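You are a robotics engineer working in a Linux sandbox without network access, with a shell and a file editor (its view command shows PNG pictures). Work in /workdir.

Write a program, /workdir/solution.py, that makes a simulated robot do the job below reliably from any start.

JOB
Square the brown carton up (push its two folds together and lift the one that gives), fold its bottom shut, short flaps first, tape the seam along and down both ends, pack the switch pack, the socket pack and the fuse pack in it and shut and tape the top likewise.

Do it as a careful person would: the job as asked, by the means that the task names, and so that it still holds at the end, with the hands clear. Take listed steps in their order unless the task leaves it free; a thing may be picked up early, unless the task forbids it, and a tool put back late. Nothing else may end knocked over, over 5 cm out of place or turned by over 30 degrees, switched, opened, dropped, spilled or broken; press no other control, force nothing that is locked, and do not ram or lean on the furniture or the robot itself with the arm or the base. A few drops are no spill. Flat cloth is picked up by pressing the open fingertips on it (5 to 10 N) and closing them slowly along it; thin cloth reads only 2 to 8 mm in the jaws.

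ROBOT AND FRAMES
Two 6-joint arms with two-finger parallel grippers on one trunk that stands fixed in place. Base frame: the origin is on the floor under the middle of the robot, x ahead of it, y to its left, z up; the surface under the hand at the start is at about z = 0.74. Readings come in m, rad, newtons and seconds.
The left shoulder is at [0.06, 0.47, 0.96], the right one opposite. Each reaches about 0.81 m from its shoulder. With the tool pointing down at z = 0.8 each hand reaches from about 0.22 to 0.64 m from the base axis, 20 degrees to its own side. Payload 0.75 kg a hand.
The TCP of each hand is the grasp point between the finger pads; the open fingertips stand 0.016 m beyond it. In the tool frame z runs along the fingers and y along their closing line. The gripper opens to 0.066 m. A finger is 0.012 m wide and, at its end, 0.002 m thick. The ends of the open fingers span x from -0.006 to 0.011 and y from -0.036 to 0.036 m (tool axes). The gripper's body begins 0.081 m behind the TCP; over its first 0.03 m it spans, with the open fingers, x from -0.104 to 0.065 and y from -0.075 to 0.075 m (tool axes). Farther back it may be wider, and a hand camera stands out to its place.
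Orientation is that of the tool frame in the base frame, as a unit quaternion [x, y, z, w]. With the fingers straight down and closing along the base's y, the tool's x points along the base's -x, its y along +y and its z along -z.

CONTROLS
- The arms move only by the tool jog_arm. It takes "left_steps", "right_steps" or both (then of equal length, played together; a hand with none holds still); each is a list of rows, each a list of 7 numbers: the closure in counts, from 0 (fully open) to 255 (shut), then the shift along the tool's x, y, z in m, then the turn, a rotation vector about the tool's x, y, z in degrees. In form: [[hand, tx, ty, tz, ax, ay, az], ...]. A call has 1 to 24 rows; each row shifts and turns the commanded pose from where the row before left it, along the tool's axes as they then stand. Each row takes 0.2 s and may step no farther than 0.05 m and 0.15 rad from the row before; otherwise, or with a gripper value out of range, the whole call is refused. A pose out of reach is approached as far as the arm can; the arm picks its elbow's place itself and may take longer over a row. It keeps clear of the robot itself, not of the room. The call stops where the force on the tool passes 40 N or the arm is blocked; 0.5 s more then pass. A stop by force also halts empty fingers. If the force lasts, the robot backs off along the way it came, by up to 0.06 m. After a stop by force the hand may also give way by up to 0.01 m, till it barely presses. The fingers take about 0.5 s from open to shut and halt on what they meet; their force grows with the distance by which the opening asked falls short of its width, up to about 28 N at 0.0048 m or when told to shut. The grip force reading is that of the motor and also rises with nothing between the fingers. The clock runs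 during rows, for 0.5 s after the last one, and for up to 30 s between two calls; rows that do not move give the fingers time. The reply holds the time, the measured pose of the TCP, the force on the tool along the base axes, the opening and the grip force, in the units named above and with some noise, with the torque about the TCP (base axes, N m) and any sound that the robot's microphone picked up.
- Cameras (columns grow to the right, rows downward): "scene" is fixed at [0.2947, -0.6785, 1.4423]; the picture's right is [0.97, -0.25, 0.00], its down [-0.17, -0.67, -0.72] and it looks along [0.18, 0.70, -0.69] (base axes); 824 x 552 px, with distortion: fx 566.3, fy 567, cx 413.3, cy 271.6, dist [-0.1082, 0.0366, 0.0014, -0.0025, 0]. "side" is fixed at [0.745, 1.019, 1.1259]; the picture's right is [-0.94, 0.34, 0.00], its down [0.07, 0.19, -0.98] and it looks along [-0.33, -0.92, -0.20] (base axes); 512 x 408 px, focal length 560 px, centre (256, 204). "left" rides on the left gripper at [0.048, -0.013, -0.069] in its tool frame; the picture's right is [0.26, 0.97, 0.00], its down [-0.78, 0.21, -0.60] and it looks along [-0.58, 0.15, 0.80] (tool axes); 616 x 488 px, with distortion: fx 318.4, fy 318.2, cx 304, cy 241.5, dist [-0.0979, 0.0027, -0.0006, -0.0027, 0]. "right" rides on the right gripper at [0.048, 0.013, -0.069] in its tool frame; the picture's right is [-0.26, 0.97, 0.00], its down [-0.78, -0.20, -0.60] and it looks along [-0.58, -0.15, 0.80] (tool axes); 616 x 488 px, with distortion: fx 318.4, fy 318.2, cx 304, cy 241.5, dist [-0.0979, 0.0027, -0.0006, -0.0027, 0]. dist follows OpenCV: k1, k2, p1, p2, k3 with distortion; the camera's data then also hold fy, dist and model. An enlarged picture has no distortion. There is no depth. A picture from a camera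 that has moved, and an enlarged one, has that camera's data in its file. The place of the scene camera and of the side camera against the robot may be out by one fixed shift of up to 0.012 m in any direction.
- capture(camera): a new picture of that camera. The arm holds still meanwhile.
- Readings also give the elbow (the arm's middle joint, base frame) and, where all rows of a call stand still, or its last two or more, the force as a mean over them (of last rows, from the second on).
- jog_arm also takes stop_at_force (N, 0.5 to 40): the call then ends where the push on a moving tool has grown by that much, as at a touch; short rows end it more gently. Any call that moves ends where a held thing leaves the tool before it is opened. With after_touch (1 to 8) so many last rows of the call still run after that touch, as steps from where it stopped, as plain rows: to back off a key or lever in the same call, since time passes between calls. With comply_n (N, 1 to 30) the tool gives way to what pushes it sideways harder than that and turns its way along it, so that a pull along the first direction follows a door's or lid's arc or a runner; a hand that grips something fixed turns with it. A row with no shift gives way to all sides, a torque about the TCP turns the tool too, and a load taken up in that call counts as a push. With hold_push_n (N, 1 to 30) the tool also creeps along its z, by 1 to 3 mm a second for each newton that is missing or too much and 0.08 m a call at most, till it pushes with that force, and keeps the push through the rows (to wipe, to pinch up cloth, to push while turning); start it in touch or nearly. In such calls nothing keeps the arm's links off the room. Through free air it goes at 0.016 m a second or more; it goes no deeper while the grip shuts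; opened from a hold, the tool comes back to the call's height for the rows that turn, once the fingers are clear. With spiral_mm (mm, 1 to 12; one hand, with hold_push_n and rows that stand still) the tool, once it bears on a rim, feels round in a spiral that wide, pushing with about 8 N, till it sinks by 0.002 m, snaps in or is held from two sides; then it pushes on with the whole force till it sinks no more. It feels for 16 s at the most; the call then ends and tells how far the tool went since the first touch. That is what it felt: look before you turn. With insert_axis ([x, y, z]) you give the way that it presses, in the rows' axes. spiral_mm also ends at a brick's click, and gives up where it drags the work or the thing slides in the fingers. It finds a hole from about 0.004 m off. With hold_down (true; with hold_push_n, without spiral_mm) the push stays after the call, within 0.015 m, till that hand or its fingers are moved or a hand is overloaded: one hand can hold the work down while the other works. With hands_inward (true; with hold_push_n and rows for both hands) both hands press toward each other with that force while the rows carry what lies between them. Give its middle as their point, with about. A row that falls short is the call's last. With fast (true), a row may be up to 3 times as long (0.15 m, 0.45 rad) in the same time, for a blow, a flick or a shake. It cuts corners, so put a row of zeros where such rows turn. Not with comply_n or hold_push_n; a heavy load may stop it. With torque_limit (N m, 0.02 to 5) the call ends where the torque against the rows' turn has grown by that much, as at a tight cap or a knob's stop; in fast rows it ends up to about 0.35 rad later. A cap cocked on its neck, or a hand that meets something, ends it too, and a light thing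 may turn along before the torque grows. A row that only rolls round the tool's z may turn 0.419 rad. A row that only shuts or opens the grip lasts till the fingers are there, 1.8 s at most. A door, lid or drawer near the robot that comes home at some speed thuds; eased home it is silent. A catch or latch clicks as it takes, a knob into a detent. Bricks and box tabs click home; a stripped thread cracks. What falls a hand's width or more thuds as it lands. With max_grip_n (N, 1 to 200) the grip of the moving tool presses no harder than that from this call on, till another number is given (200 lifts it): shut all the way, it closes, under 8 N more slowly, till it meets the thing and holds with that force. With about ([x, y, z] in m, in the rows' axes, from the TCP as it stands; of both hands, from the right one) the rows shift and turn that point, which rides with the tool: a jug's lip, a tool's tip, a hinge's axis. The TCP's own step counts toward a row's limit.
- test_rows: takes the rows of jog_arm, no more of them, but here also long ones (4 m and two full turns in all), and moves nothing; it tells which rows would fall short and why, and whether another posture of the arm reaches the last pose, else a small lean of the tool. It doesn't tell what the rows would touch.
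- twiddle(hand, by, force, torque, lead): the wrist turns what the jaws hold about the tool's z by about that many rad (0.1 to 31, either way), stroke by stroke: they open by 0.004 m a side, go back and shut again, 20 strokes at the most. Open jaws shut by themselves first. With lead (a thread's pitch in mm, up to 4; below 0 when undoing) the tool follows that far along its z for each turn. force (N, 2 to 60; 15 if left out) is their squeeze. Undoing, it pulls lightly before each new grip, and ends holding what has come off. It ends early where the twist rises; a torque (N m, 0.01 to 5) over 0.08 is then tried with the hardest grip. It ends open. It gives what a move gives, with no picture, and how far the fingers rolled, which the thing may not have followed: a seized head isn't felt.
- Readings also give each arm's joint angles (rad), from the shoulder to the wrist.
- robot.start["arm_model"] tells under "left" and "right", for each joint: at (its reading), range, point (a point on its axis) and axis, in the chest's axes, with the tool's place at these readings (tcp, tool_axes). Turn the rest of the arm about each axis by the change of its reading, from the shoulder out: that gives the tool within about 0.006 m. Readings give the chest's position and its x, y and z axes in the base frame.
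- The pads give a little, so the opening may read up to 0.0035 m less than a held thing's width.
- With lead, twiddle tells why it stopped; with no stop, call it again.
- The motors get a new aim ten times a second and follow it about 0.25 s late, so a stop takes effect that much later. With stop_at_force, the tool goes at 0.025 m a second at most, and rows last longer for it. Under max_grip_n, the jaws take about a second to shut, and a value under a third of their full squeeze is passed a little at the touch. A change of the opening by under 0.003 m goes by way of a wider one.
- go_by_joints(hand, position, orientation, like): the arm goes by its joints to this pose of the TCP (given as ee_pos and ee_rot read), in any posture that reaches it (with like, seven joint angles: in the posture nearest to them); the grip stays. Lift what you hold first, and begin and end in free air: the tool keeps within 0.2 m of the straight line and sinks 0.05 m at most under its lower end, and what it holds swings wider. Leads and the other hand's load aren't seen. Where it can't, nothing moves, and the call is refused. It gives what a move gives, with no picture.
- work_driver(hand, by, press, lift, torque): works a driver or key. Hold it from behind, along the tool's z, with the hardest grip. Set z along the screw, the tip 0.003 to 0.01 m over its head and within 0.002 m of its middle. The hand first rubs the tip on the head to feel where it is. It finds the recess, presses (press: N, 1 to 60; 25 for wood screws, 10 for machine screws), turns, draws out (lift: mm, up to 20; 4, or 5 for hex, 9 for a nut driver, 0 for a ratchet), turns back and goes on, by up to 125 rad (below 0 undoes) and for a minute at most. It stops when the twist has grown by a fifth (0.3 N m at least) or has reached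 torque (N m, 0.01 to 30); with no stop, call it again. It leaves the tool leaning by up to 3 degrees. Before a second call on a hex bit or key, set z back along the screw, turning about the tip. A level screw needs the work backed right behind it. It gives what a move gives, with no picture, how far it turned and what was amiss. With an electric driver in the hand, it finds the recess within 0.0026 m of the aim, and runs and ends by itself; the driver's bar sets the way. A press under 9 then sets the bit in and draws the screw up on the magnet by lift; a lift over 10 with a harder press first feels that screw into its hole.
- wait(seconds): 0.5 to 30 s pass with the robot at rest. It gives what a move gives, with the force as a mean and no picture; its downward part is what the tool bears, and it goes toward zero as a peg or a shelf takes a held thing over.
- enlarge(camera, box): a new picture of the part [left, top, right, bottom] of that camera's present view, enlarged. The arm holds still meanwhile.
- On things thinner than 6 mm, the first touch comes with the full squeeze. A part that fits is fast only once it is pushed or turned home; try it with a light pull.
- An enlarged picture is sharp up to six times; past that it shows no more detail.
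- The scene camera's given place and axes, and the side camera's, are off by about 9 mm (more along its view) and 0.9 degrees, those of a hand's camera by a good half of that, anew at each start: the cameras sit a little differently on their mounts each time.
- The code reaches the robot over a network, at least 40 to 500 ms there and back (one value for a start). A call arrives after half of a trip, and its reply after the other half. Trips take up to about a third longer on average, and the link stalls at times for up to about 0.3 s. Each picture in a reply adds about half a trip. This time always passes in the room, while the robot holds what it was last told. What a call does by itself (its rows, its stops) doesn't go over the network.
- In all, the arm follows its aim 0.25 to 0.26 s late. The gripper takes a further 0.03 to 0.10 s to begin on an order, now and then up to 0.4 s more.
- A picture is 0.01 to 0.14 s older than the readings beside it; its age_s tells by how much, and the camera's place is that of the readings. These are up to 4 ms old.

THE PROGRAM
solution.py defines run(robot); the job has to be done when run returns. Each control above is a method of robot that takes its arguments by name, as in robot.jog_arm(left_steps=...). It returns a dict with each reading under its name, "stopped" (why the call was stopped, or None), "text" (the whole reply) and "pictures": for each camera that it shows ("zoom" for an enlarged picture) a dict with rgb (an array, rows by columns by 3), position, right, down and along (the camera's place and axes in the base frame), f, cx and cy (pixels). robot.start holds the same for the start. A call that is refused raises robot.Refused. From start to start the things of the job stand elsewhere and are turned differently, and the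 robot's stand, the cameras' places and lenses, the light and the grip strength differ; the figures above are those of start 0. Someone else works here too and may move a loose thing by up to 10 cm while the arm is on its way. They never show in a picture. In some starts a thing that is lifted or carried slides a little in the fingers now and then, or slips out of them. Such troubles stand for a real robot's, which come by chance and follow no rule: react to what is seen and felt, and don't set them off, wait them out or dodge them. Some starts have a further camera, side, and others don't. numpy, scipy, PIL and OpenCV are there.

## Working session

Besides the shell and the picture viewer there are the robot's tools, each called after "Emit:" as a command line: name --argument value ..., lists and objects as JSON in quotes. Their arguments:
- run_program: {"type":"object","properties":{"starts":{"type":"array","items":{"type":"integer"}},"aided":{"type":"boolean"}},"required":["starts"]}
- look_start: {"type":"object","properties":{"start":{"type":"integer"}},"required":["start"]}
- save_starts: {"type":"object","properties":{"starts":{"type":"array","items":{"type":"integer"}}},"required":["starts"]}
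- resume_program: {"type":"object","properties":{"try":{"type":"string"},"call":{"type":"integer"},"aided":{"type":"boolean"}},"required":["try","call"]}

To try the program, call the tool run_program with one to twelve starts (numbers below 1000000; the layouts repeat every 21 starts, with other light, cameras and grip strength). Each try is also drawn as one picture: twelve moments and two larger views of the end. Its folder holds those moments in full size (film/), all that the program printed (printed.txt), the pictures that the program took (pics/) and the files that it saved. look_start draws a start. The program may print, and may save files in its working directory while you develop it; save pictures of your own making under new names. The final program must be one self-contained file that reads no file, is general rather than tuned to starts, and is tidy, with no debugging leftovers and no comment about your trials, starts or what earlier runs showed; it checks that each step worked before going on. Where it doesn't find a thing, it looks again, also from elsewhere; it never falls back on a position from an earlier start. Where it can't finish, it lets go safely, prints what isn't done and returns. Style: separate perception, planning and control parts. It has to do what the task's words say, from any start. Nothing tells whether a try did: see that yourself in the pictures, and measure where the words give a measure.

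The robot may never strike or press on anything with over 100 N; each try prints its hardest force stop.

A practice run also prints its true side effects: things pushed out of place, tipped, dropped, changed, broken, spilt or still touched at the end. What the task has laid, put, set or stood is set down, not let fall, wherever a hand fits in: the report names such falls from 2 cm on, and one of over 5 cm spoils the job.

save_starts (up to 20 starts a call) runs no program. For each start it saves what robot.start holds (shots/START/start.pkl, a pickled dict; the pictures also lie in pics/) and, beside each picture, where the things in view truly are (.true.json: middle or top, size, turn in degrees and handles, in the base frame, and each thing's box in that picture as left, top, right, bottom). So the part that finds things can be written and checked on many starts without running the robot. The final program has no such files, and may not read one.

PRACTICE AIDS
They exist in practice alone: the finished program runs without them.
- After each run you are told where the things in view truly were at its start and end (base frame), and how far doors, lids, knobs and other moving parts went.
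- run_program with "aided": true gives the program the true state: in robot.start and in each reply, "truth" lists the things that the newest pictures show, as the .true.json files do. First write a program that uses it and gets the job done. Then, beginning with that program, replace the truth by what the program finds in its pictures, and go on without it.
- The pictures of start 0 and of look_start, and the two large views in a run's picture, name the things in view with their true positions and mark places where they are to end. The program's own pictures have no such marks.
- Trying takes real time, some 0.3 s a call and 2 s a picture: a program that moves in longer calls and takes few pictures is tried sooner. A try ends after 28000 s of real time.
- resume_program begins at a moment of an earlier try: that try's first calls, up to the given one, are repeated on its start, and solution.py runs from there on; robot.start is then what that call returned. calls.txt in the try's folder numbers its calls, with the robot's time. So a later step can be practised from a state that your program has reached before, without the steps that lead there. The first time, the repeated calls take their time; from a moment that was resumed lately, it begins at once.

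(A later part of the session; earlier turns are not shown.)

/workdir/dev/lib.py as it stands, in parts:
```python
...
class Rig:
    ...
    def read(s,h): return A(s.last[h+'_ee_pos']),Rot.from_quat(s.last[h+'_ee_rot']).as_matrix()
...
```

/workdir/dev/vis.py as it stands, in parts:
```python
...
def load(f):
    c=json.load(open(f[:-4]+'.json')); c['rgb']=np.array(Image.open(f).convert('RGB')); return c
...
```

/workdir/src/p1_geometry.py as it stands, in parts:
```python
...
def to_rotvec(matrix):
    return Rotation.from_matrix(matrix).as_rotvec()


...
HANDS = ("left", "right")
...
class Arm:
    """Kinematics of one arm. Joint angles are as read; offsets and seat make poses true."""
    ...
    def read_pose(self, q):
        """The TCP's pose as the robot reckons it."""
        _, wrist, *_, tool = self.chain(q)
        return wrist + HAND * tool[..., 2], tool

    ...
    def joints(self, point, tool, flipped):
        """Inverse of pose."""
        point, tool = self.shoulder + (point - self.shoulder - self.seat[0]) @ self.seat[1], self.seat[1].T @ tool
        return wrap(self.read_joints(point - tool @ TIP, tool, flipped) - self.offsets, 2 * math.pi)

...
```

```bash
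cd /workdir && for r in 9 18; do grep "push_folds" runs/073_start$r/log.txt | grep -v "begin" | cut -c1-200 | head -9; done; cat > /tmp/w.py <<'E'
exec(open('/workdir/dev/off.py').read())
np.set_printoptions(precision=3,suppress=True,linewidth=200)
import re
for d in sorted(glob.glob('/workdir/runs/0[67]*')):
    try: J=pickle.load(open(d+'/joints.pkl','rb'))
    except Exception: continue
    A={h:Arm(h) for h in HANDS}; out=[]
    for h in HANDS:
        own=[j for j in J if j[0]==h]
        for a,b in zip(own,own[1:]):
            p,t=A[h].read_pose(a[1]); out.append((round(1000*np.linalg.norm(b[2][0]-p)),round(57*np.linalg.norm(to_rotvec(t.T@b[2][1]))),h[0],a[5]))
    print(d[-11:],sorted(out)[::-1][:4],sorted(out,key=lambda o:-o[1])[:2])
E
python3 /tmp/w.py
```

```text
71 t192 jog_ push_folds:2135<square L4(356 -21 749) F(-6 7 4) w0 R4(380 -421 752) F(-4 1 3) w9 | (369 -223 746) y-87 h-0 u0 c2 (0 -0 0 0)
72 t193 jog_ push_folds:2136<square L3(356 -25 744) F(-7 8 4) w0 R3(378 -417 744) F(1 -1 4) w9 | (369 -223 746) y-87 h-0 u0 c2 (0 -0 0 0)
73 t195 jog_ push_folds:2137<square L6(356 -34 745) F(-9 16 7) w0 R6(378 -410 744) F(6 -7 -4) w8 | (369 -224 746) y-87 h-0 u0 c2 (0 -0 0 0)
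74 t197 jog_ push_folds:2137<square L3(356 -36 745) F(-5 13 14) w0 R3(380 -411 742) F(1 -9 12) w8 | (369 -225 746) y-87 h-0 u0 c2 (0 -0 0 0)
75 t198 jog_ push_folds:2138<square L4(357 -36 745) F(-4 26 13) w0 R4(380 -410 742) F(1 -24 12) w7 | (370 -225 746) y-88 h-0 u0 c2 (0 -0 0 0)
76 t201 jog_ push_folds:2140<square L11(358 -36 744) F(-7 29 6) w0 R11(379 -408 772) F(6 -24 -4) w6 | (370 -224 760) y-88 h-0 u5 c2 (0 -0 0 0)
77 t204 jog_ push_folds:2141<square L10(358 -35 743) F(-4 18 8) w0 R10(384 -402 815) F(-1 -18 -2) w7 | (373 -220 782) y-87 h-0 u11 c2 (0 -0 0 0)
78 t208 jog_ push_folds:2143<square L15(354 -20 746) F(5 -10 -6) w0 R15(381 -419 751) F(-4 2 3) w9 | (370 -218 746) y-88 h-0 u0 c2 (0 -0 0 0)
79 t210 jog_ push_folds:2144<square L4(355 -20 798) F(-0 1 -4) w0 R4(381 -420 803) F(-1 0 -5) w9 | (370 -218 746) y-88 h-0 u0 c2 (0 -0 0 0)
54 t145 jog_ push_folds:2135<square L4(371 97 749) F(-5 4 4) w0 R4(468 -292 751) F(-8 -1 3) w10 | (421 -93 746) y-76 h-0 u0 c2 (0 -0 0 0)
55 t147 jog_ push_folds:2136<square L3(374 94 742) F(-3 4 4) w0 R3(469 -289 746) F(-4 -2 4) w10 | (421 -93 746) y-76 h-0 u0 c2 (0 -0 0 0)
56 t149 jog_ push_folds:2137<square L6(375 85 742) F(-8 13 6) w0 R6(463 -282 742) F(4 -5 1) w9 | (422 -93 746) y-76 h-0 u0 c2 (0 -0 0 0)
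57 t150 jog_ push_folds:2137<square L3(376 83 742) F(-9 14 12) w0 R3(464 -283 741) F(-1 -7 9) w8 | (423 -94 746) y-76 h-0 u0 c2 (0 -0 0 0)
58 t152 jog_ push_folds:2138<square L4(377 83 742) F(-7 25 8) w0 R4(464 -282 742) F(5 -24 9) w6 | (423 -95 746) y-76 h-0 u0 c2 (0 -0 0 0)
59 t155 jog_ push_folds:2140<square L11(377 83 742) F(-10 23 4) w0 R11(465 -279 773) F(11 -20 -2) w7 | (423 -93 762) y-76 h-0 u0 c14 (0 -0 0 0)
60 t158 jog_ push_folds:2141<square L10(378 82 742) F(-7 14 6) w0 R10(463 -264 816) F(1 -10 -1) w8 | (422 -86 783) y-76 h-0 u0 c32 (0 -0 0 0)
61 t164 jog_ push_folds:2146<square L24(386 31 747) F(1 -0 2) w0 R24(444 -199 890) F(-7 -5 1) w9 | (417 -79 822) y-75 h-0 u-2 c89 (0 -0 0 0)
62 t167 jog_ push_folds:2146<square L12(392 37 746) F(1 4 2) w0 R12(437 -157 886) F(-7 -13 0) w8 | (419 -66 823) y-76 h-0 u-2 c112 (0 -0 0 0)
062_start19 [(35, 4, 'l', 171), (35, 4, 'l', 170), (35, 4, 'l', 164), (34, 4, 'l', 163)] [(34, 4, 'l', 156), (34, 4, 'l', 157)]
063_start11 [(81, 7, 'l', 209), (79, 7, 'l', 208), (50, 7, 'r', 209), (49, 7, 'r', 208)] [(79, 7, 'l', 208), (81, 7, 'l', 209)]
063_start16 [(54, 13, 'l', 14), (50, 5, 'l', 131), (49, 5, 'l', 130), (41, 4, 'l', 187)] [(54, 13, 'l', 14), (9, 11, 'l', 15)]
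063_start19 [(49, 4, 'l', 79), (48, 4, 'l', 78), (42, 4, 'l', 136), (39, 4, 'r', 79)] [(37, 5, 'r', 78), (48, 4, 'l', 78)]
/063_start3 [(48, 5, 'r', 319), (42, 4, 'r', 74), (40, 3, 'r', 82), (40, 3, 'r', 66)] [(48, 5, 'r', 319), (35, 4, 'l', 107)]
064_start16 [(66, 7, 'r', 245), (63, 7, 'r', 248), (63, 7, 'r', 247), (58, 7, 'r', 244)] [(58, 7, 'r', 244), (66, 7, 'r', 245)]
065_start16 [(45, 8, 'r', 465), (41, 8, 'r', 508), (40, 8, 'r', 296), (40, 7, 'r', 402)] [(40, 8, 'r', 296), (45, 8, 'r', 465)]
066_start16 [(43, 5, 'r', 230), (40, 4, 'l', 365), (39, 4, 'r', 252), (37, 3, 'l', 310)] [(43, 5, 'r', 230), (32, 4, 'l', 225)]
067_start16 [(71, 6, 'l', 496), (70, 6, 'l', 509), (69, 6, 'l', 450), (49, 4, 'l', 495)] [(69, 6, 'l', 450), (71, 6, 'l', 496)]
068_start16 [(39, 5, 'r', 500), (39, 3, 'r', 522), (37, 5, 'r', 499), (36, 4, 'r', 527)] [(37, 5, 'r', 499), (39, 5, 'r', 500)]
069_start16 [(32, 4, 'r', 498), (28, 3, 'r', 515), (25, 3, 'r', 530), (24, 3, 'r', 508)] [(32, 4, 'r', 498), (21, 3, 'r', 487)]
070_start16 [(42, 5, 'r', 532), (42, 5, 'r', 531), (41, 5, 'r', 587), (41, 5, 'r', 530)] [(38, 5, 'r', 528), (40, 5, 'r', 529)]
071_start16 [(40, 3, 'r', 527), (39, 3, 'r', 526), (37, 5, 'r', 504), (37, 5, 'r', 503)] [(37, 5, 'r', 502), (37, 5, 'r', 503)]
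072_start16 [(22, 3, 'r', 558), (22, 3, 'r', 548), (21, 3, 'r', 559), (21, 3, 'r', 526)] [(19, 3, 'r', 490), (21, 3, 'r', 493)]
073_start11 [(32, 3, 'l', 136), (31, 3, 'l', 48), (29, 2, 'l', 53), (26, 3, 'l', 92)] [(31, 3, 'l', 48), (26, 3, 'l', 49)]
073_start18 [(148, 2, 'l', 211), (135, 3, 'r', 211), (64, 7, 'r', 59), (61, 6, 'r', 58)] [(64, 7, 'r', 59), (61, 6, 'r', 58)]
/073_start3 [(117, 39, 'l', 169), (48, 5, 'r', 78), (43, 5, 'l', 78), (42, 4, 'r', 77)] [(117, 39, 'l', 169), (43, 5, 'l', 78)]
/073_start9 [(64, 6, 'l', 91), (60, 5, 'l', 90), (55, 5, 'l', 76), (51, 5, 'l', 75)] [(64, 6, 'l', 91), (44, 6, 'r', 90)]
```

```bash
cd /workdir && sed -n '/^62 t/,/^71 t/p' runs/073_start18/log.txt | cut -c1-180;  sed -n '/^86 t/,/^103 t/p' runs/073_start9/log.txt | cut -c1-180; grep -B3 "STOP" runs/063_start11/log.txt | cut -c1-180 | head -30; sed -n '/^205 t/,/^210 t/p' runs/063_start11/log.txt | cut -c1-180; sed -n '/^209 t/,/^213 t/p' runs/073_start18/log.txt | cut -c1-180; sed -n '/^168 t/,/^172 t/p' runs/073_start3/log.txt | cut -c1-180
```

```text
62 t167 jog_ push_folds:2146<square L12(392 37 746) F(1 4 2) w0 R12(437 -157 886) F(-7 -13 0) w8 | (419 -66 823) y-76 h-0 u-2 c112 (0 -0 0 0)
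63 t171 jog_ push_folds:2147<square L15(370 89 776) F(4 -5 -7) w0 R15(424 -127 868) F(-3 -2 3) w10 | (411 -47 807) y-74 h-0 u0 c122 (-0 -0 0 0)
64 t174 jog_ shift:859<push_folds L6(363 127 876) F(5 -5 -5) w0 | (411 -47 807) y-74 h-0 u0 c122 (-0 -0 0 0)
65 t175 jog_ shift:859<push_folds R2(424 -122 865) F(1 2 7) w10 | (411 -45 806) y-74 h-0 u0 c124 (-0 -0 0 0)
66 t176 jog_ shift:859<push_folds R2(422 -120 858) F(1 3 6) w10 | (412 -46 802) y-75 h-0 u-0 c129 (-0 -0 0 0)
67 t178 jog_ shift:859<push_folds R2(422 -120 849) F(1 2 6) w10 | (414 -52 798) y-76 h-0 u0 c134 (-0 -0 0 0)
68 t179 jog_ shift:859<push_folds R2(424 -120 847) F(0 1 11) w10 | (414 -53 797) y-76 h-0 u0 c135 (-0 -0 0 0)
69 t188 wait push_folds:2152<square L0(362 129 876) F(3 -2 -3) w0 R0(424 -120 847) F(1 1 12) w10 | (414 -53 797) y-76 h-0 u0 c135 (-0 -0 0 0)
70 t192 jog_ shift:859<push_folds R15(439 -185 967) F(-0 -1 -5) w9 | (427 -104 819) y-76 h-0 u0 c93 (-0 -0 0 0)
71 t194 jog_ look:1846<find_carton R6(503 -240 1048) F(-2 -1 -3) w66 | (427 -104 819) y-76 h-0 u0 c93 (-0 -0 0 0)
86 t222 jog_ push_folds:2135<square L4(358 -13 750) F(-6 8 4) w0 R4(378 -413 751) F(-4 1 4) w12 | (370 -218 746) y-88 h-0 u0 c2 (0 -0 0 0)
87 t224 jog_ push_folds:2136<square L3(357 -19 744) F(-5 7 4) w0 R3(376 -409 744) F(2 -2 3) w12 | (370 -218 746) y-88 h-0 u0 c2 (0 -0 0 0)
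88 t226 jog_ push_folds:2137<square L6(358 -27 745) F(-10 17 8) w0 R6(376 -404 744) F(4 -8 -4) w11 | (371 -217 746) y-88 h-0 u0 c2 (0 -0 0 0)
89 t228 jog_ push_folds:2137<square L3(359 -28 745) F(-9 18 15) w0 R3(378 -404 743) F(-2 -11 16) w12 | (373 -217 746) y-88 h-0 u0 c2 (0 -0 0 0)
90 t229 jog_ push_folds:2138<square L4(360 -29 746) F(-4 33 14) w0 R4(378 -403 744) F(-3 -30 17) w9 | (373 -217 746) y-88 h-0 u0 c2 (0 0 0 0)
91 t232 jog_ push_folds:2140<square L11(362 -29 746) F(-4 29 8) w0 R11(378 -401 772) F(3 -28 -2) w9 | (374 -217 760) y-88 h-0 u0 c13 (0 0 0 0)
92 t235 jog_ push_folds:2141<square L10(362 -28 743) F(-4 17 8) w0 R10(379 -385 816) F(-1 -13 -1) w11 | (375 -208 782) y-88 h-0 u0 c31 (0 0 0 0)
93 t241 jog_ push_folds:2146<square L24(358 -82 748) F(2 -1 1) w0 R24(372 -316 891) F(-1 -3 -4) w12 | (369 -200 822) y-87 h-0 u-2 c90 (0 0 0 0)
94 t244 jog_ push_folds:2146<square L12(369 -73 745) F(-0 6 2) w0 R12(373 -269 887) F(-8 -11 1) w11 | (376 -190 826) y-89 h-0 u-2 c119 (0 0 0 0)
95 t248 jog_ push_folds:2147<square L15(356 -21 775) F(5 -7 -7) w0 R15(369 -244 868) F(-0 0 4) w12 | (370 -171 807) y-87 h-0 u0 c122 (0 0 0 0)
96 t250 jog_ shift:859<push_folds L6(354 19 876) F(6 -6 -4) w0 | (370 -170 807) y-87 h-0 u0 c122 (0 0 0 0)
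97 t251 jog_ shift:859<push_folds R2(369 -239 865) F(1 1 8) w13 | (370 -168 805) y-87 h-0 u0 c125 (0 0 0 0)
98 t253 jog_ shift:859<push_folds R2(367 -238 855) F(2 3 6) w13 | (368 -174 801) y-87 h-0 u0 c131 (0 0 0 0)
99 t254 jog_ shift:859<push_folds R2(367 -239 848) F(0 1 7) w12 | (368 -179 797) y-87 h-0 u0 c135 (0 0 0 0)
100 t255 jog_ shift:859<push_folds R2(369 -238 847) F(-2 -3 18) w13 | (368 -178 797) y-87 h-0 u0 c135 (0 0 0 0)
101 t264 wait push_folds:2152<square L0(354 21 877) F(4 -4 -4) w0 R0(370 -238 847) F(-2 -2 18) w13 | (369 -178 797) y-87 h-0 u0 c135 (0 0 0 0)
102 t268 jog_ shift:859<push_folds R15(373 -303 969) F(-0 -0 -4) w12 | (371 -218 819) y-88 h-0 u0 c92 (0 0 0 0)
103 t270 jog_ look:1846<find_carton R6(300 -322 1076) F(1 1 -4) w66 | (371 -218 819) y-88 h-0 u0 c92 (0 0 0 0)
74 t218 jog_ push_folds:1944<square L4(480 81 751) F(-9 6 4) w0 R4(343 -294 751) F(-4 -1 4) w8 | (406 -101 746) y-110 h-0 u-0 c2 (0 -0 0 0)
75 t220 jog_ push_folds:1945<square L6(479 82 739) F(-7 7 9) w0 R6(343 -295 742) F(-10 -9 20) w8 | (406 -101 746) y-110 h-0 u-0 c2 (0 -0 0 0)
76 t222 jog_ push_folds:1946<square L6(480 79 739) F(9 -6 -1) w0 R6(343 -294 742) F(-3 -2 5) w8 | (406 -101 746) y-110 h-0 u-0 c2 (0 -0 0 0)
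76 ['push_folds:1946', 'square'] STOP stopped in row 5 (right hand): the force on the tool passed its limit at 46 N (the readings are from after the
77 t224 jog_ push_folds:1947<square L4(477 71 743) F(7 -4 -1) w0 R4(351 -282 745) F(-0 -1 0) w8 | (408 -101 746) y-110 h-0 u-1 c2 (0 -0 0 0)
77 ['push_folds:1947', 'square'] STOP stopped in row 4 (left hand): the arm was blocked; the commanded pose is now the measured one
78 t226 jog_ push_folds:1949<square L11(480 71 746) F(6 -4 -2) w0 R11(352 -281 761) F(-1 0 4) w8 | (411 -101 751) y-110 h-0 u-1 c5 (0 -0 0 0)
78 ['push_folds:1949', 'square'] STOP stopped in row 7 (left hand): the arm was blocked; the commanded pose is now the measured one
--
118 t337 jog_ push_folds:1944<square L4(473 68 750) F(-10 6 3) w0 R4(344 -311 751) F(-5 -2 3) w12 | (403 -118 746) y-108 h-0 u-0 c2 (0 -0 0 0)
119 t339 jog_ push_folds:1945<square L6(471 69 739) F(-12 11 12) w0 R6(343 -310 742) F(-10 -8 20) w12 | (403 -118 746) y-108 h-0 u-0 c2 (0 -0 0 0)
120 t341 jog_ push_folds:1946<square L6(472 62 739) F(1 -1 0) w0 R6(344 -310 743) F(-2 -2 5) w12 | (403 -118 746) y-108 h-0 u-0 c2 (0 -0 0 0)
120 ['push_folds:1946', 'square'] STOP stopped in row 6 (right hand): the force on the tool passed its limit at 42 N (the readings are from after the
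121 t343 jog_ push_folds:1947<square L4(473 56 747) F(6 -4 -2) w0 R4(351 -300 745) F(-1 1 0) w12 | (407 -117 748) y-109 h-0 u-1 c2 (0 -0 0 0)
121 ['push_folds:1947', 'square'] STOP stopped in row 4 (left hand): the arm was blocked; the commanded pose is now the measured one
122 t344 jog_ push_folds:1949<square L11(467 50 749) F(6 -4 -1) w0 R11(351 -295 760) F(-1 -1 4) w12 | (404 -125 748) y-108 h-0 u-2 c2 (0 -0 0 0)
122 ['push_folds:1949', 'square'] STOP stopped in row 6 (left hand): the arm was blocked; the commanded pose is now the measured one
--
152 t415 jog_ push_folds:1944<square L4(469 61 750) F(-10 6 3) w0 R4(349 -319 750) F(-4 -2 4) w6 | (403 -126 746) y-108 h-0 u-0 c2 (0 -0 0 0)
153 t417 jog_ push_folds:1945<square L6(469 63 739) F(-12 10 12) w0 R6(348 -319 741) F(-9 -8 18) w6 | (403 -126 746) y-108 h-0 u-0 c2 (0 -0 0 0)
154 t419 jog_ push_folds:1946<square L6(470 56 739) F(-1 1 1) w0 R6(348 -319 741) F(-1 -1 3) w6 | (403 -126 746) y-108 h-0 u-0 c2 (0 -0 0 0)
154 ['push_folds:1946', 'square'] STOP stopped in row 6 (right hand): the force on the tool passed its limit at 40 N (the readings are from after the
155 t421 jog_ push_folds:1947<square L4(471 48 744) F(2 -2 -1) w0 R4(354 -307 744) F(1 1 -1) w6 | (407 -126 747) y-108 h-0 u-1 c2 (0 -0 0 0)
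155 ['push_folds:1947', 'square'] STOP stopped in row 4 (left hand): the arm was blocked; the commanded pose is now the measured one
156 t422 jog_ push_folds:1949<square L11(469 52 742) F(4 -1 -2) w0 R11(357 -304 761) F(-0 -0 3) w6 | (407 -122 754) y-107 h-0 u1 c5 (0 -0 0 0)
156 ['push_folds:1949', 'square'] STOP stopped in row 6 (left hand): the arm was blocked; the commanded pose is now the measured one
--
167 t440 jog_ push_folds:1944<square L4(473 61 751) F(-10 6 4) w0 R4(348 -320 752) F(-2 -1 4) w9 | (404 -127 746) y-108 h-0 u-0 c2 (0 -0 0 -0)
168 t442 jog_ push_folds:1945<square L6(472 60 739) F(-6 6 9) w0 R6(347 -319 742) F(-7 -6 15) w9 | (404 -127 746) y-108 h-0 u-0 c2 (0 -0 0 -0)
169 t444 jog_ push_folds:1946<square L6(472 54 739) F(0 -0 1) w0 R6(347 -319 742) F(-1 -2 4) w9 | (404 -127 746) y-108 h-0 u-0 c2 (0 -0 0 -0)
205 t540 jog_ push_folds:1944<square L4(393 70 750) F(-5 5 5) w0 R4(356 -331 751) F(-4 -0 4) w14 | (367 -129 747) y-95 h-0 u0 c2 (0 -0 0 -0)
206 t542 jog_ push_folds:1945<square L6(390 69 739) F(-9 10 11) w0 R6(355 -331 743) F(-9 -8 19) w14 | (367 -129 747) y-95 h-0 u0 c2 (0 -0 0 -0)
207 t544 jog_ push_folds:1946<square L6(392 61 739) F(3 -2 2) w0 R6(355 -330 743) F(-0 -1 3) w14 | (367 -129 747) y-95 h-0 u0 c2 (0 -0 0 -0)
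207 ['push_folds:1946', 'square'] STOP stopped in row 6 (right hand): the force on the tool passed its limit at 41 N (the readings are from after the
208 t546 jog_ push_folds:1947<square L4(392 54 745) F(1 31 -0) w0 R4(361 -320 744) F(-5 -33 6) w9 | (369 -129 747) y-95 h-0 u-1 c2 (0 -0 0 -0)
209 t548 jog_ push_folds:1949<square L11(392 54 746) F(-1 33 -7) w0 R11(363 -316 779) F(-4 -32 0) w10 | (371 -126 765) y-94 h-0 u-1 c16 (0 -0 0 -0)
210 t551 jog_ push_folds:1950<square L10(394 54 747) F(4 8 -6) w0 R10(365 -299 820) F(-2 -13 -4) w12 | (373 -118 787) y-95 h-0 u-1 c34 (0 -0 0 -0)
209 t552 jog_ carry:2195<turn_over L7(293 9 799) F(-8 16 9) w0 R7(469 -149 801) F(-4 -8 7) w66 | (380 -68 792) y-43 h90 u-0 c91 (-0 -0 0 1)
210 t554 jog_ carry:2197<turn_over L5(282 21 798) F(2 -6 -7) w0 R5(483 -164 799) F(-11 -3 3) w66 | (380 -67 792) y-43 h90 u-0 c91 (-0 -0 0 1)
211 t555 jog_ carry:2198<turn_over L7(282 21 799) F(2 -6 -7) w0 R7(484 -165 817) F(-0 1 -5) w66 | (380 -67 792) y-43 h90 u-0 c91 (-0 -0 0 1)
212 t557 jog_ look:1846<find_carton L16(281 21 799) F(2 -3 -5) w66 | (380 -67 792) y-43 h90 u-0 c91 (-0 -0 0 1)
213 t562 jog_ look:1846<find_carton L24(211 13 1221) F(-0 -1 2) w66 | (380 -67 792) y-43 h90 u-0 c91 (-0 -0 0 1)
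168 t0 capt take:1761<take
168 see carton n2 q[0.85] 1s err (1 -0) -0.5 c0 (0 0 -0 0) 
== 2 stand the carton bottom up @168 263s (375 -31 818) y-84 h-0 u0 c82 (-0 0 0 0)
169 t405 jog_ begin:2023<carry L24(518 261 962) F(-3 2 -0) w0 | (375 -31 818) y-84 h-0 u0 c82 (-0 0 0 0)
170 t406 jog_ begin:2023<carry L9(518 259 963) F(-4 2 -0) w0 | (375 -31 818) y-84 h-0 u0 c82 (-0 0 0 0)
171 t411 jog_ begin:2023<carry L21(366 113 952) F(-7 3 0) w0 | (375 -31 818) y-84 h-0 u0 c82 (-0 0 0 0)
172 t412 go_b begin:2023<carry L0(359 111 943) F(1 1 2) w0 | (375 -31 818) y-84 h-0 u0 c82 (-0 0 0 0)
```

```bash
cd /workdir && sed -n '/^== 7/,/^== 9/p' runs/073_start3/log.txt | grep -v "capt\|look:" | cut -c1-150; echo;  sed -n '/^== 8/,/^== 10/p' runs/073_start9/log.txt | grep -v "capt\|look:" | cut -c1-150
```

```text
== 7 pack the switch pack @345 541s (372 -71 792) y-46 h90 u-0 c93 (-60 -61 -15 -16)
350 see lying n2 q[0.8, 0.86] 1s err (2 1) -0.7 
351 t798 jog_ begin_alone:2030<put_in L24(490 262 827) F(3 -2 1) w66 | (372 -71 792) y-46 h90 u-0 c93 (-60 -61 -15 -16)
352 t799 jog_ begin_alone:2030<put_in L4(469 219 821) F(2 -2 1) w66 | (372 -71 792) y-46 h90 u-0 c93 (-60 -61 -15 -16)
353 t800 go_b begin_alone:2030<put_in L0(467 223 812) F(-0 -1 2) w66 | (372 -71 792) y-46 h90 u-0 c93 (-60 -61 -15 -16)
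354 t803 jog_ put_in:2343<pack L8(468 223 753) F(-5 3 4) w66 | (372 -71 792) y-46 h90 u-0 c93 (-60 -61 -15 -16)
355 t804 jog_ take_up:2317<put_in L1(469 222 753) F(-6 2 4) w55 | (372 -71 792) y-46 h90 u-0 c93 (-60 -61 -15 -16)
356 t806 jog_ put_in:2349<pack L7(467 224 820) F(0 0 -7) w55 | (372 -71 792) y-46 h90 u-0 c93 (-60 -61 -15 -16)
357 t810 jog_ begin_alone:2030<put_in L16(392 -107 940) F(-10 18 -4) w55 | (372 -71 792) y-46 h90 u-0 c93 (-60 -61 -15 -16)
358 t811 go_b begin_alone:2030<put_in L0(393 -104 932) F(10 -18 0) w55 | (372 -71 792) y-46 h90 u-0 c93 (-60 -61 -15 -16)
361 see held n2 q[0.95] 0s (1 0 -2)(-0 0 0) err(0 2 0) err(1 1 -1)
364 see carton n2 q[0.62] 1s err (-0 1) -1.2 c1 (-3 -1 1 1) 
365 t827 jog_ put_in:2360<pack L23(392 -100 767) F(-6 12 5) w55 | (372 -71 792) y-46 h90 u-0 c93 (-60 -61 -15 -16)
366 t829 jog_ put_in:2361<pack L5(400 -111 765) F(-9 13 5) w55 | (379 -80 792) y-46 h90 u-0 c93 (-60 -60 -15 -16)
367 t830 jog_ release:2326<put_in L1(401 -112 764) F(-7 10 5) w66 | (380 -80 792) y-46 h90 u-0 c93 (-60 -60 -15 -16)
368 t833 jog_ put_in:2365<pack L13(392 -102 903) F(-0 -0 -5) w66 | (337 -44 792) y-44 h90 u-0 c93 (-60 -60 -15 -16) heard: thud
375 see lying n2 q[0.79, 0.77] 2s err (1 1) -0.5 
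== 8 pack the socket pack @375 584s (337 -44 792) y-44 h90 u-0 c93 (-60 -60 -15 -16)
379 see lying n2 q[0.63, 0.66] 1s err (2 -0) 0.1 
380 t876 jog_ begin_alone:2030<put_in L24(621 201 810) F(14 -6 -4) w66 | (337 -44 792) y-44 h90 u-0 c93 (-60 -60 -15 -16)
381 t878 jog_ begin_alone:2030<put_in L5(609 160 810) F(13 -8 -4) w66 | (337 -44 792) y-44 h90 u-0 c93 (-60 -60 -15 -16)
382 t880 jog_ put_in:2343<pack L8(611 158 757) F(-9 5 3) w66 | (337 -44 792) y-44 h90 u-0 c93 (-60 -60 -15 -16)
383 t882 jog_ take_up:2317<put_in L1(612 158 757) F(-8 5 2) w54 | (337 -44 792) y-44 h90 u-0 c93 (-60 -60 -15 -16)
384 t884 jog_ put_in:2349<pack L7(608 160 817) F(0 -1 -6) w54 | (337 -44 792) y-44 h90 u-0 c93 (-60 -60 -15 -16)
385 t888 jog_ begin_alone:2030<put_in L16(390 -106 940) F(-9 16 -4) w54 | (337 -44 792) y-44 h90 u-0 c93 (-60 -60 -15 -16)
386 t889 go_b begin_alone:2030<put_in L0(393 -103 936) F(8 -14 0) w54 | (337 -44 792) y-44 h90 u-0 c93 (-60 -60 -15 -16)
389 see held n2 q[0.51] 0s (16 -2 -5)(1 -11 1) err(1 -0 5) err(15 -12 5)
397 see carton n4 q[0.49, 0.58] 2s err (0 1) -0.4 c1 (-4 -2 1 1) 
398 t919 jog_ put_in:2360<pack L24(348 -64 810) F(2 -2 3) w54 | (337 -44 792) y-44 h90 u-0 c93 (-60 -60 -15 -16)
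399 t920 jog_ put_in:2360<pack L2(348 -65 801) F(-2 5 8) w54 | (338 -45 792) y-44 h90 u-0 c93 (-60 -60 -15 -16)
400 t922 jog_ put_in:2361<pack L5(355 -75 798) F(-5 10 9) w54 | (343 -53 792) y-44 h90 u-0 c93 (-60 -60 -15 -16)
401 t924 jog_ release:2326<put_in L1(356 -74 793) F(-3 3 3) w66 | (343 -53 792) y-44 h90 u-0 c93 (-60 -60 -15 -16)
402 t926 jog_ put_in:2365<pack L10(348 -64 900) F(-0 0 -5) w66 | (343 -53 792) y-44 h90 u-0 c93 (-60 -60 -15 -16)
409 see lying n2 q[0.71, 0.63] 2s err (-0 1) -0.6 
== 9 pack the fuse pack @409 637s (343 -53 792) y-44 h90 u-0 c93 (-60 -60 -15 -16)

== 8 pack the socket pack @305 530s (374 -76 792) y-45 h90 u-0 c91 (-60 -60 -16 -15)
310 see lying n2 q[0.54, 0.69] 1s err (0 -1) 0.4 
311 t790 jog_ begin_alone:2030<put_in L24(520 117 828) F(10 -6 -3) w66 | (374 -76 792) y-45 h90 u-0 c91 (-60 -60 -16 -15)
312 t792 jog_ begin_alone:2030<put_in L8(491 74 811) F(10 -5 -4) w66 | (374 -76 792) y-45 h90 u-0 c91 (-60 -60 -16 -15)
313 t795 jog_ put_in:2343<pack L8(492 73 754) F(-8 5 4) w66 | (374 -76 792) y-45 h90 u-0 c91 (-60 -60 -16 -15)
314 t796 jog_ take_up:2317<put_in L1(492 71 754) F(-5 3 3) w54 | (374 -76 792) y-45 h90 u-0 c91 (-60 -60 -16 -15)
315 t799 jog_ put_in:2349<pack L7(490 75 818) F(-0 -1 -6) w54 | (374 -76 792) y-45 h90 u-0 c91 (-60 -60 -16 -15)
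316 t802 jog_ begin_alone:2029<put_in R10(452 -301 1199) F(5 3 4) w66 | (374 -76 792) y-45 h90 u-0 c91 (-60 -60 -16 -15)
317 t805 jog_ begin_alone:2030<put_in L13(395 -99 937) F(-8 13 -3) w54 | (374 -76 792) y-45 h90 u-0 c91 (-60 -60 -16 -15)
318 t806 go_b begin_alone:2030<put_in L0(397 -99 939) F(1 -4 0) w54 | (374 -76 792) y-45 h90 u-0 c91 (-60 -60 -16 -15)
321 see held n2 q[0.58] 0s (24 -2 -12)(-2 -7 -2) err(1 -1 1) err(21 -20 -1)
324 see carton n2 q[0.71] 1s err (-1 1) -0.3 c-0 (0 0 1 2) 
325 t825 jog_ put_in:2360<pack L22(377 -80 797) F(2 -2 2) w54 | (374 -76 792) y-45 h90 u-0 c91 (-60 -60 -16 -15)
326 t827 jog_ put_in:2361<pack L5(385 -88 795) F(-3 6 7) w54 | (375 -78 792) y-44 h90 u-0 c91 (-60 -60 -16 -15)
327 t828 jog_ release:2326<put_in L1(385 -87 791) F(-3 5 4) w66 | (375 -78 792) y-44 h90 u-0 c91 (-60 -60 -16 -15)
328 t831 jog_ put_in:2365<pack L10(378 -80 903) F(-0 1 -5) w66 | (375 -78 792) y-44 h90 u-0 c91 (-60 -60 -16 -15)
334 see lying n2 q[0.64, 0.71] 1s err (-2 1) 0.1 
== 9 pack the fuse pack @334 572s (375 -78 792) y-44 h90 u-0 c91 (-60 -60 -16 -15)
336 see lying n1 q[0.86] 0s err (-0 -0) -0.4 
337 t863 jog_ begin_alone:2030<slide L24(567 -23 885) F(-13 8 2) w66 | (375 -78 792) y-44 h90 u-0 c91 (-60 -60 -16 -15)
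338 t864 jog_ begin_alone:2030<slide L3(574 22 839) F(-12 9 1) w66 | (375 -78 792) y-44 h90 u-0 c91 (-60 -60 -16 -15)
339 t866 jog_ slide:2038<slide_pack L4(574 22 786) F(2 -1 3) w66 | (375 -78 792) y-44 h90 u-0 c91 (-60 -60 -16 -15)
340 t868 jog_ slide:2039<slide_pack L4(575 22 777) F(-2 2 15) w66 | (375 -78 792) y-44 h90 u-0 c91 (-60 -60 -16 -15)
341 t872 jog_ slide:2041<slide_pack L19(500 128 778) F(7 -6 6) w66 | (375 -78 792) y-44 h90 u-0 c91 (-60 -60 -16 -15)
342 t875 jog_ slide:2042<slide_pack L8(502 130 836) F(-1 1 -5) w66 | (375 -78 792) y-44 h90 u-0 c91 (-60 -60 -16 -15)
349 see lying n3 q[0.13, 0.37, 0.58] 1s err (1 0) -1.1 
352 see lying n1 q[0.9] 0s err (1 -1) -0.5 
353 t909 jog_ begin_alone:2030<put_in L7(503 141 815) F(-12 8 -0) w66 | (375 -78 792) y-44 h90 u-0 c91 (-60 -60 -16 -15)
354 t911 jog_ put_in:2343<pack L8(503 140 755) F(-0 1 2) w66 | (375 -78 792) y-44 h90 u-0 c91 (-60 -60 -16 -15)
355 t913 jog_ take_up:2317<put_in L1(503 140 754) F(-3 3 5) w49 | (375 -78 792) y-44 h90 u-0 c91 (-60 -60 -16 -15)
356 t916 jog_ put_in:2349<pack L7(502 142 818) F(1 -1 -6) w49 | (375 -78 792) y-44 h90 u-0 c91 (-60 -60 -16 -15)
357 t921 jog_ begin_alone:2030<put_in L24(422 44 976) F(-2 2 -6) w49 | (375 -78 792) y-44 h90 u-0 c91 (-60 -60 -16 -15)
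358 t927 jog_ begin_alone:2030<put_in L24(319 -23 969) F(-8 17 -5) w49 | (375 -78 792) y-44 h90 u-0 c91 (-60 -60 -16 -15)
359 t928 jog_ begin_alone:2030<put_in L1(318 -20 939) F(-9 16 -6) w49 | (375 -78 792) y-44 h90 u-0 c91 (-60 -60 -16 -15)
362 see held n2 q[0.35] 0s none err(2 -1 2) err(2 -1 2)
364 see carton n2 q[0.59] 1s err (0 0) -0.8 c-1 (0 0 1 2) 
365 t943 jog_ put_in:2360<pack L23(321 -32 794) F(-2 3 23) w50 | (380 -85 792) y-45 h90 u-0 c91 (-60 -60 -16 -15)
366 t945 jog_ put_in:2361<pack L3(319 -31 778) F(1 -2 19) w49 | (380 -85 792) y-45 h90 u-0 c91 (-60 -60 -16 -15)
367 t946 jog_ release:2326<put_in L1(317 -27 762) F(0 1 6) w66 | (381 -85 792) y-45 h90 u-0 c91 (-62 -60 -16 -15)
368 t949 jog_ put_in:2365<pack L13(320 -23 907) F(-0 -0 -4) w66 | (379 -85 792) y-46 h90 u-0 c91 (-61 -60 -16 -15)
372 see lying n2 q[0.63, 0.62] 1s err (-16 -14) -0.2 BAD
== 10 fold the top shut @372 631s (379 -85 792) y-46 h90 u0 c91 (-61 -60 -16 -15)
```

```bash
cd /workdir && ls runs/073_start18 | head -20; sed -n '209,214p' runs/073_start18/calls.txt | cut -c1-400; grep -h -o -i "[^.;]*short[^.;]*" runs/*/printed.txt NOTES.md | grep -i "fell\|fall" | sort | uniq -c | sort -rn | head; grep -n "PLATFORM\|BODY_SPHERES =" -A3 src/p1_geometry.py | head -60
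```

```text
calls.txt
film
film.png
joints.pkl
log.txt
pics
printed.txt
see040_survey.pkl
see050_lying.pkl
see074_carton.pkl
see090_carton.pkl
see110_carton.pkl
see128_carton.pkl
see130_lying.pkl
see143_carton.pkl
see143_held.pkl
see196_lying.pkl
see200_carton.pkl
see218_carton.pkl
see238_carton.pkl
209 552.0 s jog_arm
210 553.9 s jog_arm
211 555.1 s jog_arm
212 556.8 s jog_arm
213 562.5 s jog_arm
214 565.1 s jog_arm
      1 left hand would fall short: row 1 (row 1: the arm can't take that pose from this posture
      1 left hand would fall short: row 1 (row 1: joint 2 at its end (1 is at the shoulder)
      1  Unreachable rows silently fall short (lib prints UNREACH)
      1  J7 limit makes rows fall short WITHOUT 'stopped'
193:PLATFORM = block("platform", (-0.4, -0.75, 0.6), (0.172, 0.75, 0.832))
194-
195-# Spheres (x, y, z, radius) in the tool's frame; a finger's y counts from its pad.
196-FINGER_SPHERES = np.array([[0.002, 0.002, 0.010, 0.007], [0.002, 0.003, -0.003, 0.009],
--
199:BODY_SPHERES = np.array([[0, -0.066, -0.089, 0.012], [0, 0.066, -0.089, 0.012],
200-                         [0, -0.052, -0.098, 0.022], [0, 0.052, -0.098, 0.022],
201-                         [0, -0.018, -0.102, 0.027], [0, 0.018, -0.102, 0.027],
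202-                         [0, 0, -0.135, 0.038], [0, 0, -0.17, 0.036], [0, 0, -0.205, 0.04],
```

```bash
cd /workdir && cat dev/ev.py dev/h1.py; cat src/p7_fitting.py; grep -n "def colour_map" -B22 -A32 src/p6_views.py
```

```text
# re-run carton perception on the recorded pictures
exec(open('/workdir/dev/off.py').read())
def moved(t,sh):
    p=turn(Z,sh[2])@vec(t.x-.45,t.y+.1,0)+vec(.45+sh[0],sh[1]-.1,0); return replace(t,x=p[0],y=p[1],yaw=t.yaw+sh[2])
class Out(Exception): pass
def nolook(*a,**k): raise Out
ims=[]
for f in sorted(sum([glob.glob(f'/workdir/runs/{a}*_carton.pkl' if '/' in a else f'/workdir/runs/{a}*/see*_carton.pkl') for a in sys.argv[1:] if a[0]!='-'],[])):
    d=seen(f); e=d['eyes']; ex,lk=d['args']; e.look=nolook
    if ex.lying and '-l' not in sys.argv: continue
    Q=[]; fit=e.fit
    def g(*a,**k): r=fit(*a,**k); Q.append(round(float(r[1]),2)); return r
    e.fit=g
    try: got=e.find_carton(ex,lk,views=d['views'])
    except (Out,Failure): got=None
    o=f[14:-11]+' q%s'%Q
    if got and d['truth']:
        t=moved(true_carton(type('S',(),dict(truth=d['truth']))),d['shift']); err=np.array(got.upper)-t.upper
        if '-a' not in sys.argv and np.abs(err).max()<8 and np.hypot(got.x-t.x,got.y-t.y)<.003: continue
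        o+=' %s %.1f c%.0f %s true %s exp %s'%(f3((got.x-t.x,got.y-t.y)),got.yaw-t.yaw,got.corner-t.corner,f3(err,1),f3(t.upper,1),f3(ex.upper,1))
    print(o)
    if '-p' in sys.argv: ims+=[draw(v,(got or ex).boxes()) for v in d['views']]
if ims: sheet(ims,2 if len(ims)<5 else 3,616 if len(ims)<5 else 500)
exec(open('/workdir/dev/off.py').read())
ims=[]
for f in sys.argv[1:]:
    d=seen(glob.glob('/workdir/runs/'+f+'_held.pkl')[0]); g0=d['args'][1]; g=d['got'] or g0
    print(f, d['truth'].get('red tape gun'))
    p,A=g.carried(*d['poses']['right']); p0,A0=g0.carried(*d['poses']['right'])
    print(' handle fit',p,'prior',p0,'shift',d['shift'],'A',A[:,0],A[:,2])
    for v in d['views']:
        im=draw(v,[b.placed(p,A) for b in GUN_PARTS]); im[~v.free]=im[~v.free]//2+40; ims.append(im)
sheet(ims,2,616)


# ======================================================================================
# Perception: fitting models to pictures
# ======================================================================================

def tones(rgb):
    """Logarithms of red over green, blue over green, and brightness."""
    red, green, blue = np.moveaxis(np.log(np.asarray(rgb, np.float32) + 6), -1, 0)
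    return np.stack([red - green, blue - green, np.maximum(red, green)], -1)


def between(values, low, high, soft):
    return np.clip(np.minimum(values - low, high - values) / soft + 0.5, 0, 1)


# Ranges of the three tones, counted from those of the flat carton.
PLAIN_CARD = vec(0.22, -0.33, 5.15)
COLOURS = {"card": ((-0.16, 0.16), (-0.2, 0.14), (-0.5, 0.6)),
           "carton": ((-0.09, 0.13), (-0.2, 0.09), (-1.5, 0.45)),
           "table": ((-0.14, 0.12), (0.08, 0.33), (-1.9, -0.25)),
           "switch pack": ((-2, -0.42), (-4, -0.1), (-1.3, 1.5)),
           "socket pack": ((-0.6, -0.2), (0.12, 0.6), (-2.6, -0.25)),
           "fuse pack": ((0.14, 0.9), (-3, -0.17), (-1.1, 1.5)),
           "red": ((0.32, 3), (-0.22, 0.6), (-1.8, 1.5)),
           "gun": ((0.12, 3), (-3, 0.6), (-1.8, 1.5))}


def colour_map(view, colour, card):
    """How well each pixel has the colour, from 0 to 1. `card` holds each camera's tones of the carton."""
    values = tones(cv2.GaussianBlur(view.rgb, (0, 0), 1.0)) - card[view.hand]
    return np.prod([between(values[..., k], *COLOURS[colour][k], soft)
                    for k, soft in enumerate((0.05, 0.05, 0.2))], axis=0).astype(np.float32)


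class Plane:
    """A level grid over the table, on which the views can be laid."""

    def __init__(self, height, step=0.004, low=(0.1, -0.68), high=(0.86, 0.42)):
        self.step = step
        xs, ys = np.arange(low[0], high[0], step), np.arange(low[1], high[1], step)
        self.points = np.stack([*np.meshgrid(xs, ys), np.full((len(ys), len(xs)), height)], -1)

    def mean(self, views, images):
        """The images' mean at each point, and the weight of the views behind it."""
        total = weight = 0
        for view, image in zip(views, images):
            pixels = view.project(self.points)
            seen = view.sample(view.free.astype(np.float32), pixels) * unit(view.position - self.points)[..., 2] ** 2
            total, weight = total + seen * view.sample(image, pixels), weight + seen
        return (total / np.maximum(weight, 1e-3)).astype(np.float32), weight

    def best_match(self, values, boxes, yaws, rim=0.012):
        """Where the boxes' footprint has high values inside and low ones round it: score, x, y, yaw."""
        size = math.ceil((max(np.linalg.norm(box.corners()[:, :2], axis=1).max() for box in boxes) + rim) / self.step)
        patch = np.dstack([*np.meshgrid(*[np.arange(-size, size + 1) * self.step] * 2), np.zeros((2 * size + 1,) * 2)])
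        best = (-1.0, 0, 0, 0)
        for yaw in yaws:
            gap = np.min([box.distance(patch @ turn(Z, yaw) + box.centre[2] * Z) for box in boxes], axis=0)
            inside, around = gap < 0, (gap > 0) & (gap < rim)
            score = cv2.filter2D(values, -1, inside / inside.sum() - 0.8 * around / around.sum(),
                                 borderType=cv2.BORDER_CONSTANT)
            at = np.unravel_index(score.argmax(), score.shape)
            best = max(best, (float(score[at]), *self.points[at][:2], yaw))
        return best


def fit_outline(make, starts, steps, views, maps, others, scale=0.3):
    """Search for the values whose solids, `make(values)`, best cover the colour in the views.

    Returns them with the share of their outline's area that has the colour.
    """
    evidence, known = [], []
    nearest = [min(np.linalg.norm(box.centre - view.position) for box in make(starts[0])) for view in views]
    for view, colour, depth in zip(views, maps, nearest):
        covered = (~view.free).astype(np.uint8)
        for box in others:
            if np.linalg.norm(box.centre - view.position) < depth + 0.03:
                view.paint(covered, box.corners())
        known.append(cv2.resize(1 - covered.astype(np.float32), None, fx=scale, fy=scale, interpolation=cv2.INTER_AREA))
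        evidence.append(cv2.resize(colour - 0.45, None, fx=scale, fy=scale, interpolation=cv2.INTER_AREA) * known[-1])

    def cover(values, images):
        bodies, total = [box.corners() for box in make(values)], 0.0
        for view, image in zip(views, images):
            mask = np.zeros(image.shape, np.uint8)
            for body in bodies:
                view.paint(mask, body, scale)
            total += float((image * mask).sum())
        return total

    def climb(values, score, factor):
        for _ in range(12):
            before = score
            for step in np.diag(steps * factor):
                for sign in (1, -1):
                    while (trial := cover(values + sign * step, evidence)) > score + 2:
                        values, score = values + sign * step, trial
            if score == before:
                break
        return score, values

    climbed = [climb(values, cover(values, evidence), 4) for values in map(np.array, starts)]
    score, values = max(climbed, key=lambda result: result[0])
    for factor in (2, 1, 0.5):
        score, values = climb(values, score, factor)
    area = cover(values, known)
    return values, (score / area + 0.45 if area > 25 else 0.0)


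def match_edges(view, solids, others, points, directions, reach):
    """For edge points that the view shows: their index, normal, found place along it, and weight."""
    index = np.flatnonzero(~np.any([box.hides(points, view.position) for box in solids + others], axis=0))
    pixels = view.project(points[index])
    tangent = view.project(points[index] + 0.001 * directions[index]) - pixels
    length = np.linalg.norm(tangent, axis=1)
    tangent = tangent / np.maximum(length, 1e-6)[:, None]
    normal = tangent[:, ::-1] * vec(-1, 1)
    offsets = np.arange(-reach - 1, reach + 1.1, 0.5)
    lines = pixels[:, None] + offsets[:, None] * normal[:, None]
    if not len(index):
        return index, normal, np.zeros(0), np.zeros(0), np.zeros(0, bool)
    body = np.zeros((2 * view.free.shape[0], 2 * view.free.shape[1]), np.uint8)
    for box in solids:
        view.paint(body, box.corners(), 2.0)
    within = view.sample(body, 2 * lines + 0.5) > 0
    middle = len(offsets) // 2
    outline = within[:, middle - 2] != within[:, middle + 2]
    usable = (view.sample(view.free.astype(np.uint8), lines).all(1) & (length > 0.25)
              & (outline | within.all(1)))
    profile = sum(view.sample(view.smooth, lines + along * tangent[:, None]) for along in (-2, 0, 2)) / 3
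    change = np.linalg.norm(profile[:, 2:] - profile[:, :-2], axis=-1)
    peaks = (change[:, 1:-1] >= change[:, :-2]) & (change[:, 1:-1] >= change[:, 2:])
    liking = peaks * np.sqrt(change[:, 1:-1]) * np.exp(-0.5 * (offsets[2:-2] / reach) ** 2)
    best, rows = liking.argmax(1) + 1, np.arange(len(index))
    before, peak, after = (change[rows, best + k] for k in (-1, 0, 1))
    found = offsets[best + 1] + 0.25 * np.clip((after - before) / np.maximum(2 * peak - before - after, 1e-6), -1, 1)
    weight = peaks.any(1) * np.clip((peak - 0.12) / 0.5, 0, 1) * np.where(outline, 1, 0.6)
    return [column[usable] for column in (index, normal, (pixels * normal).sum(1) + found, weight, outline)]


def edge_evidence(box, solids, others, views):
    """How much more of a box's edges, as far as the solids leave them in sight, is seen than is missed."""
    points, directions = box.edges(0.008)
    points, directions = box.centre + (points * box.half) @ box.axes.T, directions @ box.axes.T
    return sum((match_edges(view, solids, others, points, directions, 1.5)[3] - 0.2).sum() for view in views)


def fit_edges(make, values, spread, views, others, reaches, spacing=0.008, further=None):
    """Refine values so that the edges of `make(values)` lie on edges in the views.

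    Returns them with the share of the outline that does. `further(values)` gives more residuals.
    """
    start = np.array(values, float)
    samples = [box.edges(spacing) for box in make(start)]

    def edge_points(solids):
        return np.vstack([box.centre + (own * box.half) @ box.axes.T for box, (own, _) in zip(solids, samples)])

    for reach in reaches:
        solids = make(values)
        directions = np.vstack([own @ box.axes.T for box, (_, own) in zip(solids, samples)])
        matches = [match_edges(view, solids, others, edge_points(solids), directions, reach) for view in views]
        weight, outline = (np.concatenate([match[k] for match in matches]) for k in (3, 4))

        def misses(trial):
            points = edge_points(make(trial))
            return np.concatenate([(view.project(points[index]) * normal).sum(1) - found
                                   for view, (index, normal, found, _, _) in zip(views, matches)])

        def residuals(trial):
            return np.r_[softened(misses(trial), reach / 3, weight), (trial - start) / spread,
                         further(trial) if further else ()]

        values = least_squares(residuals, values, x_scale=spread, max_nfev=6).x
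    agree = (np.abs(misses(values)) < 1.5) & (weight > 0.15) & outline
    return values, agree.sum() / max(outline.sum(), 15)
```

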